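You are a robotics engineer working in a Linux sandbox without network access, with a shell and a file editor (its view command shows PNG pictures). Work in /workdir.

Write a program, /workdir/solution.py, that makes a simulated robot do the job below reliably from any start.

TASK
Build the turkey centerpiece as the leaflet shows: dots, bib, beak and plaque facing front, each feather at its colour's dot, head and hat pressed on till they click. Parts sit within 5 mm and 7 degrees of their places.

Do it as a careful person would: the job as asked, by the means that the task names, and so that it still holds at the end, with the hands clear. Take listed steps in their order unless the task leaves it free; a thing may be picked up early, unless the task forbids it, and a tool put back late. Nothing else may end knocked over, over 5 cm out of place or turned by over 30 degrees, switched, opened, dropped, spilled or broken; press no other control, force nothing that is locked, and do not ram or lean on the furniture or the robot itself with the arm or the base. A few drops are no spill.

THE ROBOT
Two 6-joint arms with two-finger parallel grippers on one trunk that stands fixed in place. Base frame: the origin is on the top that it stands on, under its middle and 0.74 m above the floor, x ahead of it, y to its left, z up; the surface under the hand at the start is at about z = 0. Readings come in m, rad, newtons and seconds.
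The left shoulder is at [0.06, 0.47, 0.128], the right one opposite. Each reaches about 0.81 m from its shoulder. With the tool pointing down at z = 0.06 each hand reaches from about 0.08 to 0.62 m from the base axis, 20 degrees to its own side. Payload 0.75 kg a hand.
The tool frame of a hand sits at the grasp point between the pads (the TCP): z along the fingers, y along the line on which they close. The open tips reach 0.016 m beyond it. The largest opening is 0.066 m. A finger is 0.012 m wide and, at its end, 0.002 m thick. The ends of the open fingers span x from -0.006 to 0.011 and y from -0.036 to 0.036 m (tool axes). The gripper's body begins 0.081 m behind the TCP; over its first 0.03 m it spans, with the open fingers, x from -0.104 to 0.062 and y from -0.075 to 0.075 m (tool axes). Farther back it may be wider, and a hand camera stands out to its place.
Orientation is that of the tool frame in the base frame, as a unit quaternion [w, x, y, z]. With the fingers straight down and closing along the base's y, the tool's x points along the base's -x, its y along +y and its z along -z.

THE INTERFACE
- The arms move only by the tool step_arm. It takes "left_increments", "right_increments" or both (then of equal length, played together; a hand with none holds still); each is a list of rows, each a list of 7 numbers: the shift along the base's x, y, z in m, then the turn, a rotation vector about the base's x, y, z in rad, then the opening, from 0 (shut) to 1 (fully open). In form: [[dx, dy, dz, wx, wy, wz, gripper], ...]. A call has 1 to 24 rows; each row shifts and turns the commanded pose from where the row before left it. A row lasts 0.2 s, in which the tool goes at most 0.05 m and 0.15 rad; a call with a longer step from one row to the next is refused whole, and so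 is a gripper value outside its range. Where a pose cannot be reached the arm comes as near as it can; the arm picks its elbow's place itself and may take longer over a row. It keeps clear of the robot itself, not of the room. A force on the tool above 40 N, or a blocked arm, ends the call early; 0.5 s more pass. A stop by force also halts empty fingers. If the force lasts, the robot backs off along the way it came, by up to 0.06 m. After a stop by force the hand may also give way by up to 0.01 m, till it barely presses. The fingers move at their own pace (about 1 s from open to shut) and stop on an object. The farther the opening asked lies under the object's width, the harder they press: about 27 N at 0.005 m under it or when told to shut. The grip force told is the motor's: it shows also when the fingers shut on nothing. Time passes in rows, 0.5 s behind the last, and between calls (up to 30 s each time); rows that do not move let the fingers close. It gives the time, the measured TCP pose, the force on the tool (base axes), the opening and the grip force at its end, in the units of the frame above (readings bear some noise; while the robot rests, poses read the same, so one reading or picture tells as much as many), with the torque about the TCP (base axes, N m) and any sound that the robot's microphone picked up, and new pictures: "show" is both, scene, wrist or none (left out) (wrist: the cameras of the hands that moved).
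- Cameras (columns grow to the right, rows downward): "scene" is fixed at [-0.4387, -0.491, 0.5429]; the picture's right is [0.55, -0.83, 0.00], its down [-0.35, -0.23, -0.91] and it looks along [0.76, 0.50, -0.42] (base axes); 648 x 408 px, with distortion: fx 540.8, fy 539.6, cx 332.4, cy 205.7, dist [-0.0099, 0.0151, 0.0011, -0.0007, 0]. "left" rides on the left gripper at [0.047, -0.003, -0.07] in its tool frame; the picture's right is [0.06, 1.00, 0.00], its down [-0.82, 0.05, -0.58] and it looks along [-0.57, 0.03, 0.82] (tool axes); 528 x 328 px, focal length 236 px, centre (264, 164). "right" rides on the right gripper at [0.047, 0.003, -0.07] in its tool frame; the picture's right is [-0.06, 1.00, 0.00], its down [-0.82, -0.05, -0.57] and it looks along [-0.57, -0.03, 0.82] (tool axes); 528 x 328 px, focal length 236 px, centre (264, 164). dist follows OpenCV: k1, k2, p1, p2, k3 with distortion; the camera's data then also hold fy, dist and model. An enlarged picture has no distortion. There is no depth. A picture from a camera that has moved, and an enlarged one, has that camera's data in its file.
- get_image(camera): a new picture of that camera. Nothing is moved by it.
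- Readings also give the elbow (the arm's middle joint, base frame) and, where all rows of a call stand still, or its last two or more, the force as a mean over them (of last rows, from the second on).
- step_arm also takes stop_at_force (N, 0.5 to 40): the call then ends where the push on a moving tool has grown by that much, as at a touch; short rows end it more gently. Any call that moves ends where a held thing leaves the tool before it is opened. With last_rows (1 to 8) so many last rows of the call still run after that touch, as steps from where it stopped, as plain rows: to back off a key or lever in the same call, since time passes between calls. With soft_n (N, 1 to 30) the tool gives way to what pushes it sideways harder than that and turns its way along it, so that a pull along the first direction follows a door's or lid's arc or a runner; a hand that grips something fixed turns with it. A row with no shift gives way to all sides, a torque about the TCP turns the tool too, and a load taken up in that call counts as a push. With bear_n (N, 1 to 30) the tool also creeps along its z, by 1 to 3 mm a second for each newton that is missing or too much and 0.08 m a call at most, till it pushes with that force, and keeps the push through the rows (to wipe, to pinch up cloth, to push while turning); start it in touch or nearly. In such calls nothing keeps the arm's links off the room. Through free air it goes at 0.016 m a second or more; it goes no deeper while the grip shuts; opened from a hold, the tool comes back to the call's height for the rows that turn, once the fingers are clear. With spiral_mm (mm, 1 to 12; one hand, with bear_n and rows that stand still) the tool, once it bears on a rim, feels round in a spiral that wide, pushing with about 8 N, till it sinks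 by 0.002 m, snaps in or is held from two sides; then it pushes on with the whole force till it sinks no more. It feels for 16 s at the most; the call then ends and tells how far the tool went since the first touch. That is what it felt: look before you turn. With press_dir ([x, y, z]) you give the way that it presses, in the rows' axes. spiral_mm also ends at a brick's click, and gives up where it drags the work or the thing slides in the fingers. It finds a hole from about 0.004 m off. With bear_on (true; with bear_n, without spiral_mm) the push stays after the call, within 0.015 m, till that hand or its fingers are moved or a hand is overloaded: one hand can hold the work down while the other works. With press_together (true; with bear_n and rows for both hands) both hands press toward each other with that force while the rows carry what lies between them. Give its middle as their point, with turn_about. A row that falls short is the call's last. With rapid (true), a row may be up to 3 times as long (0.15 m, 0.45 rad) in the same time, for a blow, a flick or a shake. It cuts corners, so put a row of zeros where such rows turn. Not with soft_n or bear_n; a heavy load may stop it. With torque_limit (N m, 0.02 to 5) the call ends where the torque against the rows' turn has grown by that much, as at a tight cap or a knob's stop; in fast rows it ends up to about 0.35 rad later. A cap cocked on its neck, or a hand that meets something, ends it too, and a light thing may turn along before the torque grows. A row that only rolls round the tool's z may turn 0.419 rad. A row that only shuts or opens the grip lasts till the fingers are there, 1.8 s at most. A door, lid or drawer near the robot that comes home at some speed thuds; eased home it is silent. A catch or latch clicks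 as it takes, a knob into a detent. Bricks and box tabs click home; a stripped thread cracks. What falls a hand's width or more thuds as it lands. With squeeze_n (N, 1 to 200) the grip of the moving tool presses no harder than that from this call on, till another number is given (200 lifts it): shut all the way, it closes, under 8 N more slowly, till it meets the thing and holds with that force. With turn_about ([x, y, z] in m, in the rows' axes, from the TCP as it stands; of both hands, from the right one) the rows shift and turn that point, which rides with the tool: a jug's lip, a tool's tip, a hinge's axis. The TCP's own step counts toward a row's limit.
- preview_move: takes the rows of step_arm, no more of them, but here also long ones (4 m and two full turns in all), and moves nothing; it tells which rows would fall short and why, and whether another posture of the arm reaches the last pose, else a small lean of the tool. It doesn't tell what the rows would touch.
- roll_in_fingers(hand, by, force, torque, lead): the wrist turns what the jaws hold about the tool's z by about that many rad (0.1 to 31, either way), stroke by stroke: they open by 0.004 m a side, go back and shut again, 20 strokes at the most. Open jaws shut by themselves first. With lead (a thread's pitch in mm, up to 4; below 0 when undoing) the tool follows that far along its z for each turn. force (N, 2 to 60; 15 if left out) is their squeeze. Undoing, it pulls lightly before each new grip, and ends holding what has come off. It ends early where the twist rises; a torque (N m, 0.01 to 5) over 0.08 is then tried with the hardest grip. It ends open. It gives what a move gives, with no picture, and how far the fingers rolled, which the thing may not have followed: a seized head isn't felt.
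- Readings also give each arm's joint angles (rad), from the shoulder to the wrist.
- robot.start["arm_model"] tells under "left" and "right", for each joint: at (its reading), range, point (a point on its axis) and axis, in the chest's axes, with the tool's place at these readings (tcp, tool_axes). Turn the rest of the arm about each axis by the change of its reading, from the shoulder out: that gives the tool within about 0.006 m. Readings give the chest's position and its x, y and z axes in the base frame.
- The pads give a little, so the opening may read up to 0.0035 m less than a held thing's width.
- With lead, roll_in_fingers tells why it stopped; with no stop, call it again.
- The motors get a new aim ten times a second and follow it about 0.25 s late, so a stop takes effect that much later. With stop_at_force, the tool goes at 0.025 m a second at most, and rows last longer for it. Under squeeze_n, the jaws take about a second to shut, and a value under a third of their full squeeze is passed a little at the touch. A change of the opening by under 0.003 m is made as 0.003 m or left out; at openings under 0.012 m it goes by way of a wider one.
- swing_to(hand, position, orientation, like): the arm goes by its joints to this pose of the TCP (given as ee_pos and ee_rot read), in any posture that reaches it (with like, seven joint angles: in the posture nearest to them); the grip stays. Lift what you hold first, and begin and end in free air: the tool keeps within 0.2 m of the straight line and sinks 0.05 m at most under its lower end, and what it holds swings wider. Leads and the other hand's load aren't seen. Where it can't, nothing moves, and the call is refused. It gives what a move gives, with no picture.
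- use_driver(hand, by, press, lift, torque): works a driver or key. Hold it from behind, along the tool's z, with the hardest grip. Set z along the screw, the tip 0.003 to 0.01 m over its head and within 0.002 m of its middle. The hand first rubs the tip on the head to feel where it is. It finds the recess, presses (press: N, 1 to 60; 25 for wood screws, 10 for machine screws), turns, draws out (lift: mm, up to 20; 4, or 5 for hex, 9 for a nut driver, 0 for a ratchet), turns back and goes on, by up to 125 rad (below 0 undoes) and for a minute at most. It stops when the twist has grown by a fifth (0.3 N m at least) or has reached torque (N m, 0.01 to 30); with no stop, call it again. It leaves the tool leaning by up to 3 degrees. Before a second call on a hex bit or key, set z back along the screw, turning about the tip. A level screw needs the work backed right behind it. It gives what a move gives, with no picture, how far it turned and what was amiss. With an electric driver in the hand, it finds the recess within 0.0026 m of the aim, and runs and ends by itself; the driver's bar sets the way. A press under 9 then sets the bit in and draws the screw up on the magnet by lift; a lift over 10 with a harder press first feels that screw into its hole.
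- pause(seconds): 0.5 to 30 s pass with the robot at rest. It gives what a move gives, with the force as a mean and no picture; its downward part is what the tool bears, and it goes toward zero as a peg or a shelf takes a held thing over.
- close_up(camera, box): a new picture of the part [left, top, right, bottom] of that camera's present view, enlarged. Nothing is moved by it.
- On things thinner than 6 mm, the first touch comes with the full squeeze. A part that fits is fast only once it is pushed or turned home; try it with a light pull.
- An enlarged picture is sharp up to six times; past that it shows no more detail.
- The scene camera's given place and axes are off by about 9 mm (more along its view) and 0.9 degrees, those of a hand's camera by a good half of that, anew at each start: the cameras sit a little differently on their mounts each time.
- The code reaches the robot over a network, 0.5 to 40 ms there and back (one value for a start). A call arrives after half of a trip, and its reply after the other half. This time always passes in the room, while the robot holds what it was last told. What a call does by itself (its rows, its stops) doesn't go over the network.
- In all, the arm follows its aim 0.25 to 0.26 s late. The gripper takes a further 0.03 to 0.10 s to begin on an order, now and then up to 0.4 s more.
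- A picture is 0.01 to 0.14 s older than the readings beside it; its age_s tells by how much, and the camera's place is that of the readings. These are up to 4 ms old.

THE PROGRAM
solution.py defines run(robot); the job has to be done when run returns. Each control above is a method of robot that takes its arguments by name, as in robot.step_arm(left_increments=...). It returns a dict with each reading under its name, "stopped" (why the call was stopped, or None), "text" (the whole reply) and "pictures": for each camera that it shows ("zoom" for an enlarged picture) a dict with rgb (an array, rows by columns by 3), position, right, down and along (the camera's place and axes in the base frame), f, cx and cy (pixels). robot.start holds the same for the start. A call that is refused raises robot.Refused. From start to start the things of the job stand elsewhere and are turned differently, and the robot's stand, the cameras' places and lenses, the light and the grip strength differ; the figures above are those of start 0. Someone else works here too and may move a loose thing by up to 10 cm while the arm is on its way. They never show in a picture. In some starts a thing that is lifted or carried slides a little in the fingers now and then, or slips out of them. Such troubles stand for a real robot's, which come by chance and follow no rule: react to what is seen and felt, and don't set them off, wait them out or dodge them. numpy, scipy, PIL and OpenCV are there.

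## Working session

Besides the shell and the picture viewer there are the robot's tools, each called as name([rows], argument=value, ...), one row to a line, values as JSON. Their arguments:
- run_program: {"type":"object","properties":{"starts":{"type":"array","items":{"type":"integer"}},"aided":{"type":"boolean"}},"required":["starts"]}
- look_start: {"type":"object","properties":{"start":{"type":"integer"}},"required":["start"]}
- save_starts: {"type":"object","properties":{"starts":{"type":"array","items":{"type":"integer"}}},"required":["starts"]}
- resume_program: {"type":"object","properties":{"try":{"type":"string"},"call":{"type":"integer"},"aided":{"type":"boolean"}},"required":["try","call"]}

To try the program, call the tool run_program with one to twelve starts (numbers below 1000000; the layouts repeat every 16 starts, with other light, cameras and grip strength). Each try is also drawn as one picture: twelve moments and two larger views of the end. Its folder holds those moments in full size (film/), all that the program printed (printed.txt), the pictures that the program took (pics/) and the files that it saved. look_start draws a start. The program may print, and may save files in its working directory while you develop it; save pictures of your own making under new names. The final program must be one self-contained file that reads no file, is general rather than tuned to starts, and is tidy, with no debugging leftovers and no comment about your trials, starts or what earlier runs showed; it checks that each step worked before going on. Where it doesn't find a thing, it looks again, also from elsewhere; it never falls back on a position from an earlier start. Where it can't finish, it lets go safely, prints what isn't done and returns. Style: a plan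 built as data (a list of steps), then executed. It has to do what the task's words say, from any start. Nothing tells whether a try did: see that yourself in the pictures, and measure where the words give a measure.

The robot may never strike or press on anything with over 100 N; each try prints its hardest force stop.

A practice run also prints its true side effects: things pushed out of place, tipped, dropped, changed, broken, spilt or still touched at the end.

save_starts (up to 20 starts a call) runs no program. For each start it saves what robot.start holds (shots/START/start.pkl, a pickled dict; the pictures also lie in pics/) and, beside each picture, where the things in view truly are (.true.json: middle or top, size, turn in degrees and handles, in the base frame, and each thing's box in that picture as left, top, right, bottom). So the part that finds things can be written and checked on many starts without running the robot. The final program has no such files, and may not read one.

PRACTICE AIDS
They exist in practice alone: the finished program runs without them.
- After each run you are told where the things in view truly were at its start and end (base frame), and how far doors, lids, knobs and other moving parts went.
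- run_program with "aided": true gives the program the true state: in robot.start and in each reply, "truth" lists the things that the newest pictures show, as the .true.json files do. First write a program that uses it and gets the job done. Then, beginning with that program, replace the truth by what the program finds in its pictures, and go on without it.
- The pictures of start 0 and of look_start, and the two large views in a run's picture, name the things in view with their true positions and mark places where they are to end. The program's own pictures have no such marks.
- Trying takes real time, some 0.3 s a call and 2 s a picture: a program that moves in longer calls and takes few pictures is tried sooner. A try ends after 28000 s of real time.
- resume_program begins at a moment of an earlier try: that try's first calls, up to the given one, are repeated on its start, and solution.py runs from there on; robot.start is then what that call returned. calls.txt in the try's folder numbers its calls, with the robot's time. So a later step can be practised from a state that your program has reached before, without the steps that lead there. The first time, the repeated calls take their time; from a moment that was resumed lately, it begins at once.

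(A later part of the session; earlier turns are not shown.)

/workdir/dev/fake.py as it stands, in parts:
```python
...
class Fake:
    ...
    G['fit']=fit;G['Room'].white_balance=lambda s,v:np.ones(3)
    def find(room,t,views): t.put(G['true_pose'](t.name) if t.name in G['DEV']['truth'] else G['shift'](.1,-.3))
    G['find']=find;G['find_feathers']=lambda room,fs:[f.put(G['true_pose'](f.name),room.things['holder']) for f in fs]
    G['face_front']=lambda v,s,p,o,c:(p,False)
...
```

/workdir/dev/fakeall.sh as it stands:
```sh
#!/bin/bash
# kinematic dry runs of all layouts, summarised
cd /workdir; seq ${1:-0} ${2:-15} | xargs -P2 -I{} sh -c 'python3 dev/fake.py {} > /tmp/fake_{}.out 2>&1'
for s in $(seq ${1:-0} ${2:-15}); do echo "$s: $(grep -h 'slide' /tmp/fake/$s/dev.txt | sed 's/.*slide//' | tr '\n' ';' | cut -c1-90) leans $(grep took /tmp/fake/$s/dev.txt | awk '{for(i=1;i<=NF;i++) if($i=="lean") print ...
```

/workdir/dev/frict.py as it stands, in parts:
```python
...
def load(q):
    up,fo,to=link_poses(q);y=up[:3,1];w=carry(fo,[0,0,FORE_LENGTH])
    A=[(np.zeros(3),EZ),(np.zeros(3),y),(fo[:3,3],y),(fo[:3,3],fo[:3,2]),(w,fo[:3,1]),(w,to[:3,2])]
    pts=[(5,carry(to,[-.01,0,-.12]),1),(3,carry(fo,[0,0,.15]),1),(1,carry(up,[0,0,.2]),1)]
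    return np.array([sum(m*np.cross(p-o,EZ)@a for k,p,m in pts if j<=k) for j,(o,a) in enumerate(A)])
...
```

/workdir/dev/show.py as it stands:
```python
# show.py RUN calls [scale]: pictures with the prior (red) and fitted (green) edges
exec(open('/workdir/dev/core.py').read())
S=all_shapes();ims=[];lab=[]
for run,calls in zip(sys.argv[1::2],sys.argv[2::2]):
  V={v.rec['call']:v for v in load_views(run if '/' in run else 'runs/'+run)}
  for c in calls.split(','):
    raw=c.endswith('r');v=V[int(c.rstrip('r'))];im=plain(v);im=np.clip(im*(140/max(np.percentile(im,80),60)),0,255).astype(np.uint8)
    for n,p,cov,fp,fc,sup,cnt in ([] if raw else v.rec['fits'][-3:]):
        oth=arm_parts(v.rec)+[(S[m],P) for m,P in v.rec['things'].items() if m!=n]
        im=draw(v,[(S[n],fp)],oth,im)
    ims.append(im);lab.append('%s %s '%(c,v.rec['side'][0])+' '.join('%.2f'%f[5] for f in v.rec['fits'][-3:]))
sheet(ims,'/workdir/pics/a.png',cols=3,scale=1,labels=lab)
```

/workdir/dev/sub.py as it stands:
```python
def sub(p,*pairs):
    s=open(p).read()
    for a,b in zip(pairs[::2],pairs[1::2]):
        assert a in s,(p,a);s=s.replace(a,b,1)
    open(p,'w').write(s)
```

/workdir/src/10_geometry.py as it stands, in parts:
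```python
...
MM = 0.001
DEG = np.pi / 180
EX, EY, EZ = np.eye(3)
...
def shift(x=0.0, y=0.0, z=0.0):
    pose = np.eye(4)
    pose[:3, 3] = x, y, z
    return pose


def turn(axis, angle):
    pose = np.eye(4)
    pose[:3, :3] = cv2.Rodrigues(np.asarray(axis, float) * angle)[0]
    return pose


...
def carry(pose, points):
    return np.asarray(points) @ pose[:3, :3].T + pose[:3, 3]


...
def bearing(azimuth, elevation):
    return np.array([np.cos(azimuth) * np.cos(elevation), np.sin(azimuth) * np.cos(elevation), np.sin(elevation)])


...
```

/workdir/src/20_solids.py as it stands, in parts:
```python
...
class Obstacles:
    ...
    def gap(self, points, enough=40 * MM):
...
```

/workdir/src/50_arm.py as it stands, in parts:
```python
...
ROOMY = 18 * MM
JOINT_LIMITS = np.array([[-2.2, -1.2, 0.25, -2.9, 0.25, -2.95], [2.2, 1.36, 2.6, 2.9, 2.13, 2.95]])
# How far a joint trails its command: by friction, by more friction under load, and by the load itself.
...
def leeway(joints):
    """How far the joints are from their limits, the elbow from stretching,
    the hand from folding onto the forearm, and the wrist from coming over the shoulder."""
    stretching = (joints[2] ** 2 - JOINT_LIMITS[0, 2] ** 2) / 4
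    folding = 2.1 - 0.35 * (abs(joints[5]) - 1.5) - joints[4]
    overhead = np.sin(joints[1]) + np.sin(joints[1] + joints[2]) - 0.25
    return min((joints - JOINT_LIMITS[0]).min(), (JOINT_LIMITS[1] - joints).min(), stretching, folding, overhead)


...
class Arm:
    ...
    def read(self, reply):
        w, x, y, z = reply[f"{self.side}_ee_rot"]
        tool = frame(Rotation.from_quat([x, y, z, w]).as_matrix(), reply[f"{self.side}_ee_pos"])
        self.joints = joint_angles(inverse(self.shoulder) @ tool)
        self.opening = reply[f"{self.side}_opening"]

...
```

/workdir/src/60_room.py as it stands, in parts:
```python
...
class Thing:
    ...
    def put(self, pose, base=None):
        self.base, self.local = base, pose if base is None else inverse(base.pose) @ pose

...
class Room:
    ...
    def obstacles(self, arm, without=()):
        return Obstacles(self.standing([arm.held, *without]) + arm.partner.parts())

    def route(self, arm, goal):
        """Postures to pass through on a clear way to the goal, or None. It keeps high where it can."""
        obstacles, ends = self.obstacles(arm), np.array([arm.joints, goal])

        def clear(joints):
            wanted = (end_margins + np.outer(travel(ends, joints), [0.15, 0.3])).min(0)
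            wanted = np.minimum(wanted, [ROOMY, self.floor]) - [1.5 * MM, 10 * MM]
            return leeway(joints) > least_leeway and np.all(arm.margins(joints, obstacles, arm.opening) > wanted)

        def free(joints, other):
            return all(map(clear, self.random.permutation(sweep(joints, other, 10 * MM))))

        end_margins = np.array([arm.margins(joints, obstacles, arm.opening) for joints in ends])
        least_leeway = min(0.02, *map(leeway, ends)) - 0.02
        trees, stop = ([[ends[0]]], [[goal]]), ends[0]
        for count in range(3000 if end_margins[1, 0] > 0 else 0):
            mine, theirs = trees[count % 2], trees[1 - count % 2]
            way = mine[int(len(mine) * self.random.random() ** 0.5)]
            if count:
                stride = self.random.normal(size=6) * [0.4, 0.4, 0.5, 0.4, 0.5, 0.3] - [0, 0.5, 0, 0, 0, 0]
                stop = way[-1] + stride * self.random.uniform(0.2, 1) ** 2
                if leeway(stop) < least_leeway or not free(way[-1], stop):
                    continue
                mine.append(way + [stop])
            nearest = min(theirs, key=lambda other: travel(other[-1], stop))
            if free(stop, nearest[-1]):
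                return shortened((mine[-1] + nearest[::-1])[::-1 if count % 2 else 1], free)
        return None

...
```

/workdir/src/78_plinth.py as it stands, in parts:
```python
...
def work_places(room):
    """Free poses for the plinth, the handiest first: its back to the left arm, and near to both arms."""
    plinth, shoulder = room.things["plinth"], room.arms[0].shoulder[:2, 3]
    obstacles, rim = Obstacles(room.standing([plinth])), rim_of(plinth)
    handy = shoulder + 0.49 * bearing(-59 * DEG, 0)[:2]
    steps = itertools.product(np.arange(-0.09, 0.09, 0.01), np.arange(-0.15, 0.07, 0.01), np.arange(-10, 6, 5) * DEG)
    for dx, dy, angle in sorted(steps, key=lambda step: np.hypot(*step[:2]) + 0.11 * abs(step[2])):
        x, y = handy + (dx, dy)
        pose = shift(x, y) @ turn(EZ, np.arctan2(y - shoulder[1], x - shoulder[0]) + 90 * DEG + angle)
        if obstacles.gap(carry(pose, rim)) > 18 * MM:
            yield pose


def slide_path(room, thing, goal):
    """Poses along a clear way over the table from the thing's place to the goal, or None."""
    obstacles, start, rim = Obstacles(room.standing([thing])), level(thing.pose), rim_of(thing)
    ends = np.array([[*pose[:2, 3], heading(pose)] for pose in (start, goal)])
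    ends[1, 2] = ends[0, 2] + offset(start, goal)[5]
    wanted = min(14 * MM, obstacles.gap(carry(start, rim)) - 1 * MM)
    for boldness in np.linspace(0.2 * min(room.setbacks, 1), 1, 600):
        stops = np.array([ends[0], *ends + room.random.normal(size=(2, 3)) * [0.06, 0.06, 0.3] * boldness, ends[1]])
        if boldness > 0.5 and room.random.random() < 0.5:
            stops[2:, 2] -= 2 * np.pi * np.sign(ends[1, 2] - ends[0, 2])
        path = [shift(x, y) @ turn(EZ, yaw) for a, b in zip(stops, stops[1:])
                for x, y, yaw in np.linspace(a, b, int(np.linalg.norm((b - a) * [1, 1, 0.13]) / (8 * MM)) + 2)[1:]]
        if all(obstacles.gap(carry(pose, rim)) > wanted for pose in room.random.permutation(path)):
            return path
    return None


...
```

```bash
cd /workdir && kill -- -$(cat /tmp/bash_jobs.1000/7c39cec88ce6/pid); cat /tmp/p2.txt /tmp/p13.txt | tail -16 | cut -c1-130 | awk 'NR<=4 || (NR>8 && NR<13)'; cat > /tmp/e.py <<'E'
exec(open('/workdir/dev/sub.py').read())
s=open('src/78_plinth.py').read()
a=s.index('    handy = shoulder');b=s.index('def slide_path')
s=s[:a]+'''    places = itertools.product(np.arange(0.42, 0.58, 0.01), np.arange(-77, -46, 2), np.arange(-10, 11, 5))

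    def awkwardness(place):
        distance, azimuth, angle = place
        return max(distance - 0.49, 0.3 * (0.49 - distance)) + (0.08 * abs(azimuth + 59) + 0.11 * abs(angle)) * DEG

    for distance, azimuth, angle in sorted(places, key=awkwardness):
        pose = shift(*(shoulder + distance * bearing(azimuth * DEG, 0)[:2])) @ turn(EZ, (azimuth + 90 + angle) * DEG)
        if obstacles.gap(carry(pose, rim)) > 12 * MM:
            yield pose


'''+s[b:]
s=s.replace("wanted = min(14 * MM,","wanted = min(11 * MM,")
open('src/78_plinth.py','w').write(s)
sub('dev/fake.py',"""    def find(room,t,views): t.put(G['true_pose'](t.name) if t.name in G['DEV']['truth'] else G['shift'](.1,-.3))
    G['find']=find;G['find_feathers']=lambda room,fs:[f.put(G['true_pose'](f.name),room.things['holder']) for f in fs]""",
"""    def find(room,t,views): t.put(G['true_pose'](t.name) if t.name in G['DEV']['truth'] else {'holder':G['shift'](.3,.36),'leaflet':G['shift'](.6,.3)@G['turn'](G['EZ'],-1.5)}.get(t.name,G['shift'](.1,-.3)))
    G['find']=find;G['find_feathers']=lambda room,fs:[f.put(G['true_pose'](f.name) if f.name in G['DEV']['truth'] else room.things['holder'].pose@G['shift'](*G['HOLDER_SLOTS'][k],.006),room.things['holder']) for k,f in enumerate(fs)]""")
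E
python3 /tmp/e.py; ./build.sh dev/hooks.py dev/full.py; dev/fakeall.sh
```

```text
0:  16 [106.4 -23.   -4. ] to [0.31 0.05]; leans l0 r40 l0 l20 l20 l20 l40 l20 l20 r50 r30 r30 r10  [490] cpu 21 s, wall 21 s
1:  48 [-11.9 -51.4 157. ] to [0.34 0.07]; leans l0 r40 l0 l20 l20 l20 l20 l20 l20 r20 r40 r40 r40 r10  [505] cpu 20 s, wall 20 s
2:  48 [ -32.8   53.3 -158. ] to [ 0.23 -0.02]; leans r0 r20 l0 l20 l20 l20 l50 l20 l20 r30 r10 r10 r10 r10 r20  [558] cpu 31 s, wall 31 s
3:  54 [-72.6  64.  178. ] to [0.31 0.05]; 11 [-12.6  11.1  30.8] to [0.31 0.05]; leans r10 l0 r40 l0 l20 l20 l20 l40 l20 l40 r30 r30 l0 l0 l0 r30  [643] cpu 26 s, wall 26 s
      1 Not done: press the hat home; fit the plaque; look the turkey over; take the hands away
4:  43 [ -22.6  -62.  -141. ] to [0.31 0.05]; leans l0 r20 r30 l0 l20 l20 l20 l40 l20 l20 r30 r30 r30 r20  [575] cpu 23 s, wall 23 s
5:  41 [  37.3  -40.  -132. ] to [0.31 0.05]; leans l0 r20 l0 l20 l20 l20 l40 l20 l20 r30 r30 r30 r10  [493] cpu 21 s, wall 21 s
6:  22 [ -6.  48. -58.] to [ 0.23 -0.01]; leans r0 r10 l0 l20 l20 l20 l50 l20 l20 r10 r10 r20 r20  [485] cpu 28 s, wall 28 s
7:  18 [-46.6   2.  -49. ] to [0.31 0.05]; leans l0 r40 l0 l20 l20 l20 l40 l20 l20 r20 r40 r30 r20  [505] cpu 23 s, wall 22 s
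8:  19 [ 50.3 -99.1  29. ] to [0.31 0.05]; leans l0 r40 l0 l20 l20 l20 l40 l20 l20 r40 r30 r30 r20  [481] cpu 20 s, wall 20 s
9:  40 [  55.5   40.  -129. ] to [0.25 0.02]; leans l0 r10 l0 l20 l20 l20 l40 l20 l20 r20 r20 r20  [556] cpu 25 s, wall 24 s
      1 Not done: press the hat home; fit the plaque; look the turkey over; take the hands away
10:  13 [ 13.3  67.1 -23. ] to [0.31 0.05]; leans l0 r20 l0 l20 l20 l20 l30 l20 l40 r40 r30 l0 r30 r20  [506] cpu 20 s, wall 20 s
11:  35 [-87.4  30.6 106. ] to [0.3  0.04]; leans l10 r40 l0 l20 l20 l20 l40 l20 l20 r30 r10 r30 l0 l0 l0 l0 l0 r30 r20  [620] cpu 23 s, wall 23 s
12:  42 [-74.6  77.8 134. ] to [0.31 0.05]; leans r0 r30 r30 l10 l20 l20 l20 l40 l20 l20 r30 r30 r30 r20  [498] cpu 20 s, wall 19 s
13:  27 [-129.6  136.8   26. ] to [ 0.23 -0.03]; leans r0 r20 l0 l20 l20 l20 l40 l20 l20 r10 r0 r0 r0 r10 r20  [524] cpu 32 s, wall 32 s
14:  12 [70.6 15.8 -4. ] to [0.31 0.05]; leans l0 r40 l0 l20 l20 l20 l40 l20 l20 l10 r30 r30 r20  [473] cpu 19 s, wall 19 s
15:  22 [-71.5 129.1 -26. ] to [0.25 0.02]; leans r0 r30 l0 l20 l20 l30 l40 l20 l20 r20 r10 l0 l0 l0 l0 l0 r20 r20  [607] cpu 37 s, wall 36 s
```

```bash
cd /workdir && cat > /tmp/e.py <<'E'
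exec(open('/workdir/dev/sub.py').read())
sub('src/50_arm.py','stretching = (joints[2] ** 2 - JOINT_LIMITS[0, 2] ** 2) / 4','stretching = max(joints[2] - 0.4, 0.2 * (joints[2] - 0.4))','[[-2.2, -1.2, 0.25,','[[-2.2, -1.2, 0.0,')
sub('src/60_room.py','if leeway(stop) < least_leeway or','if leeway(stop) < 0.02 or')
E
python3 /tmp/e.py; ./build.sh dev/hooks.py dev/full.py; dev/fakeall.sh 0 3
```

```text
0:  16 [106.4 -23.   -4. ] to [0.31 0.05]; leans l0 r30 l0 l0 l0 l0 l30 l0 l20 r30 r20 r20 r10  [484] cpu 22 s, wall 22 s
1:  48 [-11.9 -51.4 157. ] to [0.34 0.07]; leans l0 r30 l0 l0 l10 l0 l20 l0 l20 r10 r30 r30 r30 r10  [557] cpu 24 s, wall 24 s
2:  48 [ -32.8   53.3 -158. ] to [ 0.23 -0.02]; leans r0 r0 l0 l0 l0 l20 l40 l10 l20 r20 r0 r0 r20  [494] cpu 29 s, wall 28 s
3:  54 [-72.6  64.  178. ] to [0.31 0.05]; 11 [-12.6  11.1  30.8] to [0.31 0.05]; leans r10 l0 r30 l0 l0 l0 l0 l30 l0 l40 l10 r20 r20 r20  [504] cpu 22 s, wall 22 s
```

run_program(starts=[0,1,2,6,9,13], aided=true)

```text
start 0: the program ran to its end; ended at 2194 s after 989 calls; force stops 0; side effects: none; picture: runs/022_start0/film.png
truly, at the start (base frame, m): turkey plinth middle [0.206, 0.073, 0.016], turned 35.0 degrees; tail fan middle [0.428, -0.274, 0.041], turned -85.0 degrees; purple feather middle [0.451, 0.388, 0.066], turned -106.0 degrees; red feather middle [0.356, 0.384, 0.066], turned -106.0 degrees; orange feather middle [0.391, 0.503, 0.066], turned -106.0 degrees; yellow feather middle [0.434, 0.329, 0.066], turned -106.0 degrees; green feather middle [0.339, 0.324, 0.066], turned -106.0 degrees; teal feather middle [0.469, 0.448, 0.066], turned -106.0 degrees; pink feather middle [0.373, 0.443, 0.066], turned -106.0 degrees; turkey body middle [0.488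, -0.025, 0.045], turned -89.0 degrees; thanks plaque middle [0.203, -0.305, 0.018], turned 108.0 degrees; turkey head middle [0.321, -0.241, 0.021], turned -143.0 degrees; pilgrim hat middle [0.455, -0.403, 0.014], turned 169.0 degrees; feather holder middle [0.408, 0.401, 0.013], turned -106.0 degrees; turkey leaflet middle [0.682, 0.276, 0.133], turned -99.0 degrees
truly, at the end (base frame, m): turkey plinth middle [0.305, 0.048, 0.016], turned 32.0 degrees; tail fan middle [0.275, 0.095, 0.062], turned 32.0 degrees; purple feather middle [0.198, 0.049, 0.087], turned 32.0 degrees; red feather middle [0.217, 0.06, 0.115], turned -148.0 degrees; orange feather middle [0.243, 0.076, 0.133], turned -148.0 degrees; yellow feather middle [0.273, 0.094, 0.14], turned 32.0 degrees; green feather middle [0.307, 0.116, 0.133], turned 32.0 degrees; teal feather middle [0.333, 0.132, 0.115], turned 32.0 degrees; pink feather middle [0.352, 0.144, 0.087], turned 32.0 degrees; turkey body middle [0.306, 0.046, 0.066], turned 31.0 degrees; thanks plaque middle [0.337, -0.003, 0.039], turned 32.0 degrees; turkey head middle [0.309, 0.041, 0.127], turned 27.0 degrees; pilgrim hat middle [0.307, 0.044, 0.155], turned 121.0 degrees; feather holder middle [0.408, 0.401, 0.013], turned -106.0 degrees
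Setback at 'press the head home': the head does not click home with its beak to the front.
Setback at 'press the head home': the head does not click home with its beak to the front.
Setback at 'press the head home': the fingers did not close on the head.
The turkey is built.
OK fan 0.6/0/0 yel 2.8/0/3 gre 2.8/0/3 ora 2.8/0/3 red 2.6/0/3 pur 2.5/0/3 tea 2.5/0/3 pin 2.4/0/3 bod 0.6/-1/0 hea 1.4/-5/3 hat 2.7/0/3 pla 0.2/0/0

start 1: the program ran to its end; ended at 1821 s after 836 calls; force stops 0; side effects: none; picture: runs/022_start1/film.png
truly, at the start (base frame, m): turkey plinth middle [0.353, 0.12, 0.016], turned -122.0 degrees; tail fan middle [0.411, -0.227, 0.041], turned -81.0 degrees; purple feather middle [0.322, 0.404, 0.066], turned -83.0 degrees; red feather middle [0.236, 0.362, 0.066], turned -83.0 degrees; orange feather middle [0.217, 0.479, 0.066], turned -83.0 degrees; yellow feather middle [0.329, 0.342, 0.066], turned -83.0 degrees; green feather middle [0.243, 0.301, 0.066], turned -83.0 degrees; teal feather middle [0.315, 0.465, 0.066], turned -83.0 degrees; pink feather middle [0.229, 0.424, 0.066], turned -83.0 degrees; turkey body middle [0.468, -0.095, 0.045], turned -152.0 degrees; thanks plaque middle [0.234, -0.115, 0.018], turned -124.0 degrees; turkey head middle [0.325, -0.114, 0.021], turned -76.0 degrees; pilgrim hat middle [0.308, -0.264, 0.014], turned -33.0 degrees; feather holder middle [0.277, 0.398, 0.013], turned -83.0 degrees; turkey leaflet middle [0.636, 0.509, 0.133], turned -81.0 degrees; yellow tempera bottle middle [0.735, -0.35, 0.071], turned 0.0 degrees
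truly, at the end (base frame, m): turkey plinth middle [0.336, 0.067, 0.016], turned 28.0 degrees; tail fan middle [0.309, 0.116, 0.062], turned 29.0 degrees; purple feather middle [0.23, 0.073, 0.087], turned -151.0 degrees; red feather middle [0.25, 0.083, 0.115], turned -151.0 degrees; orange feather middle [0.276, 0.098, 0.133], turned 29.0 degrees; yellow feather middle [0.307, 0.115, 0.14], turned 29.0 degrees; green feather middle [0.342, 0.134, 0.133], turned 29.0 degrees; teal feather middle [0.369, 0.149, 0.115], turned 29.0 degrees; pink feather middle [0.389, 0.16, 0.087], turned -151.0 degrees; turkey body middle [0.337, 0.065, 0.066], turned 29.0 degrees; thanks plaque middle [0.372, 0.003, 0.038], turned 27.0 degrees; turkey head middle [0.339, 0.061, 0.126], turned 27.0 degrees; pilgrim hat middle [0.337, 0.065, 0.154], turned 15.0 degrees; feather holder middle [0.27, 0.398, 0.013], turned -83.0 degrees; turkey leaflet middle [0.636, 0.509, 0.133], turned -81.0 degrees
Setback at 'set the hat on': the hat is not where it was.
Setback at 'fit the plaque': the plaque does not sit right.
Setback at 'fit the plaque': the plaque does not go into its place.
The turkey is built.
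BAD fan 0.8/1/0 yel 3.1/1/3 gre 1.8/1/3 ora 3.4/1/3 red 3.0/1/3 pur 2.5/1/3 tea 2.0/1/3 pin 2.4/1/3 bod 0.5/1/0 hea 0.4/-1/0 hat 0.3/0/0 **pla 13.6/-1/90

start 2: the program ran to its end; ended at 1349 s after 618 calls; force stops 0; side effects: none; picture: runs/022_start2/film.png
truly, at the start (base frame, m): turkey plinth middle [0.262, -0.075, 0.016], turned 177.0 degrees; tail fan middle [0.376, -0.269, 0.041], turned -85.0 degrees; purple feather middle [0.371, 0.201, 0.066], turned -118.0 degrees; red feather middle [0.277, 0.216, 0.066], turned -118.0 degrees; orange feather middle [0.336, 0.325, 0.066], turned -118.0 degrees; yellow feather middle [0.341, 0.146, 0.066], turned -118.0 degrees; green feather middle [0.247, 0.162, 0.066], turned -118.0 degrees; teal feather middle [0.4, 0.255, 0.066], turned -118.0 degrees; pink feather middle [0.306, 0.271, 0.066], turned -118.0 degrees; turkey body middle [0.524, -0.294, 0.045], turned 156.0 degrees; thanks plaque middle [0.163, -0.338, 0.018], turned -75.0 degrees; turkey head middle [0.265, -0.228, 0.021], turned -22.0 degrees; pilgrim hat middle [0.268, -0.367, 0.014], turned 84.0 degrees; feather holder middle [0.331, 0.222, 0.013], turned -118.0 degrees; turkey leaflet middle [0.621, 0.215, 0.133], turned -88.0 degrees
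truly, at the end (base frame, m): turkey plinth middle [0.223, -0.025, 0.016], turned 24.0 degrees; tail fan middle [0.2, 0.026, 0.062], turned 24.0 degrees; purple feather middle [0.117, -0.011, 0.087], turned -156.0 degrees; red feather middle [0.137, -0.001, 0.115], turned -156.0 degrees; orange feather middle [0.165, 0.011, 0.133], turned -156.0 degrees; yellow feather middle [0.202, 0.027, 0.14], turned 24.0 degrees; green feather middle [0.234, 0.041, 0.133], turned 24.0 degrees; teal feather middle [0.262, 0.053, 0.115], turned 24.0 degrees; pink feather middle [0.283, 0.063, 0.087], turned 24.0 degrees; turkey body middle [0.223, -0.027, 0.066], turned 23.0 degrees; thanks plaque middle [0.247, -0.079, 0.039], turned 24.0 degrees; turkey head middle [0.225, -0.031, 0.126], turned 23.0 degrees; pilgrim hat middle [0.223, -0.027, 0.154], turned -71.0 degrees; yellow tempera bottle middle [0.685, -0.5, 0.071], turned 0.0 degrees
The turkey is built.
OK fan 0.3/0/0 yel 2.0/0/3 gre 1.9/0/3 ora 3.3/0/3 red 3.1/0/3 pur 2.7/0/3 tea 1.7/0/3 pin 2.2/0/3 bod 1.1/-1/0 hea 0.9/-1/0 hat 0.8/0/0 pla 0.9/0/0

start 6: the program ran to its end; ended at 2307 s after 992 calls; force stops 0; side effects: none; picture: runs/022_start6/film.png
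truly, at the start (base frame, m): turkey plinth middle [0.232, -0.06, 0.016], turned 77.0 degrees; tail fan middle [0.467, -0.275, 0.041], turned -121.0 degrees; purple feather middle [0.284, 0.232, 0.066], turned -79.0 degrees; red feather middle [0.202, 0.185, 0.066], turned -79.0 degrees; orange feather middle [0.178, 0.306, 0.066], turned -79.0 degrees; yellow feather middle [0.296, 0.171, 0.066], turned -79.0 degrees; green feather middle [0.214, 0.124, 0.066], turned -79.0 degrees; teal feather middle [0.272, 0.293, 0.066], turned -79.0 degrees; pink feather middle [0.19, 0.246, 0.066], turned -79.0 degrees; turkey body middle [0.067, -0.124, 0.045], turned 23.0 degrees; thanks plaque middle [0.195, -0.292, 0.018], turned -79.0 degrees; turkey head middle [0.275, -0.402, 0.021], turned -108.0 degrees; pilgrim hat middle [0.392, -0.414, 0.014], turned -21.0 degrees; feather holder middle [0.24, 0.224, 0.013], turned -79.0 degrees; turkey leaflet middle [0.548, 0.352, 0.133], turned -82.0 degrees
truly, at the end (base frame, m): turkey plinth middle [0.225, -0.013, 0.016], turned 20.0 degrees; tail fan middle [0.206, 0.039, 0.062], turned 20.0 degrees; purple feather middle [0.121, 0.008, 0.087], turned -160.0 degrees; red feather middle [0.142, 0.015, 0.115], turned -160.0 degrees; orange feather middle [0.171, 0.026, 0.133], turned -160.0 degrees; yellow feather middle [0.208, 0.04, 0.14], turned 20.0 degrees; green feather middle [0.241, 0.052, 0.133], turned 20.0 degrees; teal feather middle [0.27, 0.062, 0.115], turned 20.0 degrees; pink feather middle [0.291, 0.072, 0.087], turned 20.0 degrees; turkey body middle [0.226, -0.015, 0.066], turned 20.0 degrees; thanks plaque middle [0.195, -0.292, 0.018], turned -79.0 degrees; turkey head middle [0.231, -0.063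, 0.046], turned -38.0 degrees; pilgrim hat middle [0.392, -0.414, 0.014], turned -21.0 degrees; turkey leaflet middle [0.548, 0.352, 0.133], turned -82.0 degrees
Setback at 'set the head on': the head is gone from its place.
Setback at 'set the head on': the head is nowhere to be seen.
Setback at 'set the head on': the head is nowhere to be seen.
Setback at 'set the head on': the head is nowhere to be seen.
Setback at 'set the head on': the head is nowhere to be seen.
Not done: set the head on; press the head home; set the hat on; press the hat home; fit the plaque; look the turkey over; take the hands away
BAD fan 0.6/0/0 yel 2.2/0/3 gre 2.3/0/3 ora 2.5/0/3 red 2.9/0/3 pur 2.3/0/3 tea 2.3/0/3 pin 2.9/0/3 bod 0.6/0/0 **hea 91.4/-58/123 **hat 454.5/0/0 **pla 229.2/-99/0

start 9: the program ran to its end; ended at 570 s after 253 calls; force stops 0; side effects: tk yellow is still touched; picture: runs/022_start9/film.png
truly, at the start (base frame, m): turkey plinth middle [0.196, -0.021, 0.016], turned 152.0 degrees; tail fan middle [0.46, -0.201, 0.041], turned -126.0 degrees; purple feather middle [0.446, 0.264, 0.066], turned -87.0 degrees; red feather middle [0.358, 0.229, 0.066], turned -87.0 degrees; orange feather middle [0.352, 0.353, 0.066], turned -87.0 degrees; yellow feather middle [0.45, 0.202, 0.066], turned -87.0 degrees; green feather middle [0.361, 0.167, 0.066], turned -87.0 degrees; teal feather middle [0.443, 0.326, 0.066], turned -87.0 degrees; pink feather middle [0.355, 0.291, 0.066], turned -87.0 degrees; turkey body middle [0.192, -0.19, 0.045], turned -78.0 degrees; thanks plaque middle [0.084, -0.301, 0.018], turned -56.0 degrees; turkey head middle [0.207, -0.266, 0.021], turned -69.0 degrees; pilgrim hat middle [0.298, -0.354, 0.014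], turned 129.0 degrees; feather holder middle [0.402, 0.262, 0.013], turned -87.0 degrees; turkey leaflet middle [0.618, 0.199, 0.133], turned -87.0 degrees; red tempera bottle middle [0.705, -0.36, 0.071], turned 0.0 degrees
truly, at the end (base frame, m): turkey plinth middle [0.265, 0.021, 0.016], turned 26.0 degrees; tail fan middle [0.24, 0.072, 0.062], turned 26.0 degrees; purple feather middle [0.446, 0.264, 0.066], turned -87.0 degrees; red feather middle [0.358, 0.229, 0.066], turned -87.0 degrees; orange feather middle [0.352, 0.353, 0.066], turned -87.0 degrees; yellow feather middle [0.242, 0.071, 0.153], turned 27.0 degrees; green feather middle [0.361, 0.167, 0.066], turned -87.0 degrees; teal feather middle [0.443, 0.326, 0.066], turned -87.0 degrees; pink feather middle [0.355, 0.291, 0.066], turned -87.0 degrees; turkey body middle [0.192, -0.19, 0.045], turned -78.0 degrees; thanks plaque middle [0.084, -0.301, 0.018], turned -56.0 degrees; turkey head middle [0.207, -0.266, 0.021], turned -69.0 degrees; pilgrim hat middle [0.298, -0.354, 0.014], turned 129.0 degrees; feather holder middle [0.402, 0.262, 0.013], turned -87.0 degrees; turkey leaflet middle [0.618, 0.199, 0.133], turned -87.0 degrees
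Setback at 'turn the plinth to where both hands reach it': the plinth is not where it was.
Setback at 'fit the yellow feather': the right arm was stopped: out of reach.
Setback at 'fit the yellow feather': swing_to was refused: it found no way there; nothing moved.
Setback at 'fit the yellow feather': the left arm was stopped: out of reach.
Setback at 'fit the yellow feather': swing_to was refused: it found no way there; nothing moved.
Setback at 'fit the yellow feather': swing_to was refused: it found no way there; nothing moved.
Not done: fit the yellow feather; fit the green feather; fit the orange feather; fit the red feather; fit the purple feather; fit the teal feather; fit the pink feather; fit the body; set the head on; press the head home; set the hat on; press the hat home; fit the plaque; look the turkey over; take the hands away
BAD fan 0.8/0/1 **yel 13.6/1/3 **gre 137.5/67/-20 **ora 336.5/67/-20 **red 261.7/67/-40 **pur 368.2/67/-60 **tea 272.0/67/-40 **pin 185.4/67/-60 **bod 222.7/-104/0 **hea 306.0/-95/0 **hat 399.9/0/0 **pla 339.5/-82/0

start 13: the program ran to its end; ended at 1411 s after 651 calls; force stops 0; side effects: none; picture: runs/022_start13/film.png
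truly, at the start (base frame, m): turkey plinth middle [0.362, -0.168, 0.016], turned -7.0 degrees; tail fan middle [0.382, -0.379, 0.041], turned -93.0 degrees; purple feather middle [0.405, 0.208, 0.066], turned -93.0 degrees; red feather middle [0.313, 0.181, 0.066], turned -93.0 degrees; orange feather middle [0.319, 0.305, 0.066], turned -93.0 degrees; yellow feather middle [0.402, 0.146, 0.066], turned -93.0 degrees; green feather middle [0.31, 0.119, 0.066], turned -93.0 degrees; teal feather middle [0.408, 0.27, 0.066], turned -93.0 degrees; pink feather middle [0.316, 0.243, 0.066], turned -93.0 degrees; turkey body middle [0.231, -0.478, 0.045], turned -168.0 degrees; thanks plaque middle [0.187, -0.289, 0.018], turned -125.0 degrees; turkey head middle [0.249, -0.399, 0.021], turned -93.0 degrees; pilgrim hat middle [0.317, -0.503, 0.014], turned 31.0 degrees; turkey leaflet middle [0.59, 0.329, 0.133], turned -81.0 degrees; feather holder middle [0.36, 0.21, 0.013], turned -93.0 degrees
truly, at the end (base frame, m): turkey plinth middle [0.238, -0.031, 0.016], turned 19.0 degrees; tail fan middle [0.22, 0.021, 0.062], turned 19.0 degrees; purple feather middle [0.134, -0.007, 0.087], turned -161.0 degrees; red feather middle [0.155, 0.0, 0.115], turned -161.0 degrees; orange feather middle [0.185, 0.009, 0.133], turned -161.0 degrees; yellow feather middle [0.222, 0.022, 0.14], turned 19.0 degrees; green feather middle [0.256, 0.034, 0.133], turned 19.0 degrees; teal feather middle [0.285, 0.044, 0.115], turned 19.0 degrees; pink feather middle [0.306, 0.05, 0.087], turned 19.0 degrees; turkey body middle [0.239, -0.034, 0.066], turned 19.0 degrees; thanks plaque middle [0.258, -0.088, 0.039], turned 19.0 degrees; turkey head middle [0.241, -0.038, 0.126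], turned 19.0 degrees; pilgrim hat middle [0.239, -0.033, 0.154], turned -93.0 degrees; turkey leaflet middle [0.59, 0.329, 0.133], turned -81.0 degrees; yellow tempera bottle middle [0.685, -0.5, 0.071], turned 0.0 degrees
The turkey is built.
OK fan 1.0/0/0 yel 2.3/0/3 gre 3.2/0/3 ora 2.3/0/3 red 2.6/0/3 pur 2.2/0/3 tea 3.0/0/3 pin 2.8/0/3 bod 1.0/0/0 hea 0.9/0/0 hat 0.4/0/0 pla 0.5/0/0
```

```bash
cd /workdir && cat > /tmp/q.py <<'E'
import pickle,numpy as np
np.set_printoptions(precision=2,suppress=True,linewidth=200)
log=pickle.load(open('runs/022_start9/log.pkl','rb'))[0]
for i,(n,a,r) in enumerate(log,1):
    for k,v in r.items():
        if 'reach' in k: print(i,n,[(k_,len(v_)) for k_,v_ in a.items() if 'incr' in k_],k[:5],v,np.array(r['left_joint angles']),np.array(r['right_joint angles']),np.array(r['left_ee_pos']),np.array(r['right_ee_pos']))
E
python3 /tmp/q.py; tail -22 runs/022_start9/dev.txt | cut -c1-140; tail -12 runs/022_start9/calls.txt | cut -c1-100
```

```text
237 step_arm [('right_increments', 24)] right row 23 (row 23: the arm would meet the other arm; short by 0.008 m and 0.017 rad) [ 1.17  0.28  0.    1.27 -0.04  1.57  1.54] [1.25 0.04 0.   1.16 0.09 1.06 1.97] [0.24 0.06 0.2 ] [0.21 0.01 0.41]
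239 step_arm [('left_increments', 9)] left  row 2 (row 2: the arm would meet the other arm; short by 0.008 m and 0.0 rad) [ 1.17  0.29  0.    1.28 -0.04  1.57  1.54] [1.25 0.04 0.   1.16 0.09 1.06 1.97] [0.24 0.06 0.2 ] [0.21 0.01 0.41]
242 step_arm [('left_increments', 5)] left  row 1 (row 1: the arm would meet the other arm; short by 0.009 m and 0.017 rad) [ 1.17  0.3   0.    1.28 -0.04  1.57  1.54] [1.25 0.05 0.   1.16 0.09 1.07 1.97] [0.24 0.06 0.2 ] [0.21 0.02 0.4 ]
243 step_arm [('left_increments', 9)] left  row 1 (row 1: the arm would meet the other arm; short by 0.009 m and 0.017 rad) [ 1.17  0.3   0.    1.28 -0.04  1.57  1.54] [1.25 0.05 0.   1.16 0.09 1.07 1.97] [0.24 0.06 0.2 ] [0.21 0.02 0.4 ]
245 step_arm [('left_increments', 9)] left  row 2 (row 2: the arm would meet the other arm; short by 0.008 m and 0.0 rad) [ 1.17  0.31  0.    1.28 -0.04  1.57  1.54] [1.25 0.05 0.   1.17 0.09 1.07 1.97] [0.24 0.07 0.19] [0.21 0.02 0.4 ]
247 step_arm [('left_increments', 9)] left  row 2 (row 2: the arm would meet the other arm; short by 0.005 m and 0.0 rad) [ 1.17  0.32  0.    1.27 -0.04  1.58  1.54] [1.25 0.05 0.   1.17 0.09 1.07 1.97] [0.24 0.06 0.19] [0.21 0.02 0.4 ]
249 step_arm [('left_increments', 24)] left  row 1 (row 1: the arm would meet the other arm; short by 0.006 m and 0.017 rad) [ 1.17  0.33  0.    1.27 -0.04  1.58  1.54] [1.25 0.05 0.   1.17 0.09 1.07 1.97] [0.24 0.06 0.19] [0.21 0.02 0.4 ]
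250 step_arm [('left_increments', 24)] left  row 1 (row 1: the arm would meet the other arm; short by 0.016 m and 0.035 rad) [ 1.17  0.33  0.    1.27 -0.04  1.58  1.54] [1.25 0.05 0.   1.17 0.09 1.07 1.97] [0.24 0.06 0.19] [0.21 0.02 0.4 ]
[194]  took fan right lean 10 op 18.1
[201]    cmp l sup 0.82 0.90 [ 1.4  1.5 -2.3  2.1  0.1 -0.1]
[204]    cmp l sup 0.81 0.64 0.64 [-0.2  0.2  0.3 -1.5  0.2 -0.2]
[205]    cmp r sup 0.80 0.55 0.55 [-0.  -0.1 -0.   0.1 -0.   0. ]
[211]  insert fan IN [-1.6 -1.7  0.2  0.3 -0.3  0.1] fan [240, 71, 62] y26.0 t0
[215]    plinth sup 0.78 [-1.1 -2.3  0.8]
[216]    cmp l sup 0.76 0.49 0.49 [-0.7  0.4  0.3  0.3  0.3 -0.1]
[216]  examine fan True [-0.7  0.4  0.3  0.3  0.3 -0.1] fan [240, 71, 62] y26.0 t0
[216] == fit the yellow feather t 498 cpu 29
[222]    recheck sup 0.95 [-1.6 -0.   0.2  0.9 -0.8  0.7]
[224]    recheck sup 0.91 [ 0.5 -0.1  4.1 -2.  -0.4 -0.3]
[227]  took yellow feather left lean 0 op 6.7
[235]    cmp r sup 0.64 0.76 [-0.1  0.1 -1.8  3.4  1.3 -0.2]
[237] !! SETBACK in mount : the right arm was stopped: out of reach
[238] !! SETBACK in free_hands : swing_to was refused: it found no way there; nothing moved
[242] !! SETBACK in mount : the left arm was stopped: out of reach
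[244] !! SETBACK in free_hands : swing_to was refused: it found no way there; nothing moved
[246] !! SETBACK in free_hands : swing_to was refused: it found no way there; nothing moved
[249] !! SETBACK in set_down : the left arm was stopped: out of reach
[250] !! SETBACK in clear_hands : the left arm was stopped: out of reach
[250] VERDICT BAD fan 0.8/0/1 **yel 13.6/1/3 **gre 137.5/67/-20 **ora 336.5/67/-20 **red 261.7/67/-40 **pur 368.2/67/-60 **tea 272.0/67/-40 
[250] cpu 31 s, wall 412 s
239 561.1 s step_arm
240 561.8 s swing_to
241 562.6 s swing_to
242 563.7 s step_arm
243 564.4 s step_arm
244 565.2 s swing_to
245 566.1 s step_arm
246 566.9 s swing_to
247 567.9 s step_arm
248 568.6 s swing_to
249 569.4 s step_arm
250 570.3 s step_arm
```

```bash
cd /workdir && sed -n '/set the head on/,$p' runs/022_start6/dev.txt | head -22 | cut -c1-150; echo; sed -n '/fit the plaque/,$p' runs/022_start1/dev.txt | cut -c1-130
```

```text
[495] == set the head on t 1109 cpu 40
[502]    recheck sup 0.95 [ 0.4  0.6  1.9 -0.   0.2  0.2]
[504]    recheck sup 0.97 [-0.2  0.2  0.1 -0.   0.1 -0.1]
[507]  took head right lean 0 op 36.6
[513]    cmp l sup 0.60 0.36 0.36 [   3.2    1.4    0.4   -6.5   -1.5 -151.4]
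[515]    cmp l sup 0.82 0.84 [ -2.6   1.3   1.6   4.5   8.  134.5]
[516]    cmp r sup 0.76 0.80 [-0.8 -1.6 -0.8 -3.  -1.6 11. ]
[516]    lined True [ 3.7 -0.7 20.5] head [227, -19, 144] y20.0 t0 body [226, -15, 66] y20.0 t0
[525]    cmp l sup 0.82 0.80 [-1.  -0.3  0.1 -0.1 -0.6  4.6]
[527]    cmp l sup 0.33 FAILED
[528]    cmp r sup 0.82 0.81 [-3.3  0.  -2.3 -0.5 -0.4  0.9]
[528]    lined True [-3.6  0.8  7.4] head [224, -19, 133] y26.0 t2 body [226, -14, 67] y20.0 t0
[531]    follows True body [226, -15, 66] y20.0 t0
[533]  insert head IN [-4.7  0.1  7.4 -0.1 -1.6  5.5] head [223, -20, 133] y26.0 t2
[537]    plinth sup 0.57 [ 0.5 -0.2 -0.1]
[538]    cmp l sup 0.27 FAILED
[542]    cmp r sup 0.54 0.18 0.18 FAILED
[544]    cmp r sup 0.64 0.16 0.17 FAILED
[546]    cmp r sup 0.68 0.22 0.19 FAILED
[546]  examine head False [0. 0. 6. 0. 0. 0.] head [231, -63, 46] y-38.0 t123
[546] !! SETBACK in mount : the head is gone from its place
[550]  identify head [ 0.23 -0.01] False sup -1.00

[679] == fit the plaque t 1515 cpu 60
[684]    recheck sup 0.96 [1.2 0.2 0.5 0.2 0.2 0.4]
[686]    recheck sup 0.99 [ 0.2  0.2  0.4  0.  -0.1  0. ]
[690]  took plaque right lean 10 op 10.8
[697]    cmp l sup 0.65 0.86 [ 4.9 -2.8 -0.5 -1.7 -0.4 -0.9]
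[701]    cmp l sup 0.76 0.85 [ 1.9  3.7  4.2 -0.  -0.2  1.1]
[702]    cmp r sup 0.85 0.78 [-0.7 -0.6 -0.8  0.6 -0.2  0. ]
[707]  insert plaque OUT [ 2.6  1.2 14.   0.7 -1.5  0.1] plaque [362, 16, 50] y29.0 t1
[710]    plinth sup 0.74 [-0.3 -0.3  0.3]
[711]    cmp l sup 0.78 0.89 [-5.1 -0.5 -1.8 -0.3  2.   0.1]
[715]    cmp l sup 0.89 0.94 [ 3.8  1.1  1.6 -0.1 -0.4  0. ]
[716]    cmp r sup 0.81 0.81 [-1.  -0.5 -0.8  0.5 -0.1 -0. ]
[724]  insert plaque IN [ 3.4 -0.1  2.2  0.4 -0.5  0. ] plaque [366, 16, 39] y29.0 t1
[728]    plinth sup 0.54 [ 1.  -0.1 -0.2]
[729]    cmp l sup 0.56 0.67 0.66 [ 4.  -1.3  0.3 -2.5  1.3 -1.3]
[735]    cmp r sup 0.83 0.74 [ 1.2  2.1  0.1  3.4 -1.5  1.2]
[737]    cmp r sup 0.83 0.74 [ 0.   0.3  0.   0.4 -0.   0. ]
[737]  examine plaque True [ 5.4  1.2  0.3  1.3 -0.3 -0.4] plaque [365, 16, 39] y29.0 t0
[737] !! SETBACK in mount : the plaque does not sit right
[743]    recheck sup 0.99 [-5.8 -3.5  0.2 -0.  -0.   0.2]
[745]    recheck sup 0.98 [ 0.  -0.   0.6 -0.2  0.   0. ]
[748]  took plaque right lean 30 op 10.8
[755]    cmp l sup 0.71 0.94 [ 4.6 -3.3 -2.1 -2.2  0.5 -0.3]
[759]    cmp l sup 0.77 0.87 [ 1.4  3.3  3.4  0.4 -0.5  0.7]
[760]    cmp r sup 0.81 0.77 [-0.4 -0.3 -0.4  0.3 -0.1 -0. ]
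[765]  insert plaque OUT [ 4.9 -0.4 11.7  0.7 -1.4  0.1] plaque [364, 15, 46] y29.0 t5
[768]    plinth sup 0.74 [-1.2 -0.7  0.2]
[769]    cmp l sup 0.76 0.81 [-6.6 -0.1 -2.  -0.2  6.2 -0. ]
[773]    cmp l sup 0.70 0.79 [ 0.2 -0.1 -0.3 -0.2 -0.2  0.1]
[774]    cmp r sup 0.78 0.80 [ 0.6  0.6  0.9 -0.4  0.2  0.1]
[782]  insert plaque OUT [ 0.7 -0.6  4.2  0.4 -0.8 -0.1] plaque [364, 13, 39] y28.0 t2
[785]    plinth sup 0.63 [-6.5 -5.  -1. ]
[787]    cmp l sup 0.70 0.95 [-3.7 -2.4 -3.2 -0.6  1.3 -1.1]
[790]    cmp l sup 0.73 0.81 [ 1.5  3.4  3.2  0.5 -0.8  1. ]
[791]    cmp r sup 0.70 0.83 [-0.6 -0.4 -0.4 -0.2 -0.1 -0. ]
[796]  insert plaque OUT [ 3.4  2.8 15.3  0.6 -1.5  0.7] plaque [359, 13, 50] y29.0 t3
[799]    plinth sup 0.70 [4.8 2.5 0.4]
[799] !! SETBACK in mount : the plaque does not go into its place
[811]  set down [0.37 0.01]
[811] == look the turkey over t 1787 cpu 65
[817]    plinth sup 0.63 [ 1.5  2.4 -0.1]
[818]    cmp r sup 0.50 0.50 0.49 [-0.3  0.2  0.2  0.1 -0.1  0.5]
[818]  examine fan True [-0.3  0.2  0.2  0.1 -0.1  0.5] fan [309, 116, 62] y29.0 t0
[819]    cmp r sup 0.50 0.81 [ 0.  -1.8  0.8  4.2 -2.  -2.8]
[819]  examine yellow feather True [ 0.  -1.8  0.8  4.2 -2.  -2.8] yellow [307, 115, 140] y29.0 t3
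[820]    cmp r sup 0.49 0.93 [-0.4 -0.   1.2  2.6  2.1  2.5]
[820]  examine green feather True [-0.4 -0.   1.2  2.6  2.1  2.5] green [342, 134, 133] y29.0 t23
[821]    cmp r sup 0.50 0.76 [ 1.  -3.3  0.2  2.7 -1.6 -0.3]
[821]  examine orange feather True [ 1.  -3.3  0.2  2.7 -1.6 -0.3] orange [276, 98, 133] y29.0 t23
[822]    cmp r sup 0.52 0.91 [-1.1  0.5  0.3 -2.4  1.8  1.1]
[822]  examine red feather True [-1.1  0.5  0.3 -2.4  1.8  1.1] red [250, 83, 115] y-151.0 t43
[823]    cmp r sup 0.48 0.95 [-0.6  0.   0.6 -0.8  2.   0.5]
[823]  examine purple feather True [-0.6  0.   0.6 -0.8  2.   0.5] purple [230, 73, 87] y-151.0 t63
[824]    cmp r sup 0.53 0.97 [-0.4  0.2  1.1  2.4  1.8  2.1]
[824]  examine teal feather True [-0.4  0.2  1.1  2.4  1.8  2.1] teal [369, 149, 115] y29.0 t43
[825]    cmp r sup 0.49 0.89 [ 0.4 -0.2 -0.3 -3.  -1.  -1.2]
[825]  examine pink feather True [ 0.4 -0.2 -0.3 -3.  -1.  -1.2] pink [389, 160, 87] y-151.0 t63
[826]    cmp r sup 0.64 0.65 0.65 [-0.5  1.5  0.9  0.7 -0.3  0.9]
[826]  examine body True [-0.5  1.5  0.9  0.7 -0.3  0.9] body [337, 65, 66] y29.0 t0
[827]    cmp r sup 0.63 0.77 [ 0.3 -2.1  0.8 -0.8 -0.2 -0.2]
[827]  examine head True [ 0.2 -2.1  0.8 -0.8 -0.2 -2.2] head [339, 61, 126] y27.0 t0
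[828]    cmp r sup 0.80 0.65 0.64 [-0.8 -0.8 -0.1 -1.   0.6 -2.7]
[828]  examine hat True [-0.8 -0.8 -0.1 -1.   0.6 -2.7] hat [337, 65, 154] y15.0 t0
[829]    cmp r sup 0.63 0.03 0.51 FAILED
[831]    cmp r sup 0.65 0.03 0.50 FAILED
[832]    cmp r sup 0.65 0.03 0.50 FAILED
[834]    cmp r sup 0.58 0.39 0.53 [-1.6 -6.  -5.   5.6 -0.5 -1.7]
[834]  examine plaque True [ 1.5 -3.5 -4.1  6.7 -0.7 -1.4] plaque [372, 3, 38] y27.0 t90
[834] == take the hands away t 1814 cpu 69
[836] VERDICT BAD fan 0.8/1/0 yel 3.1/1/3 gre 1.8/1/3 ora 3.4/1/3 red 3.0/1/3 pur 2.5/1/3 tea 2.0/1/3 pin 2.4/1/3 bod 0.5/1/0 hea 
[836] cpu 69 s, wall 1575 s
```

```bash
cd /workdir && python3 dev/show.py 022_start1 697,701,702,729,735,755 022_start6 513,515,516,525,527,528
```

```text
(no output)
```

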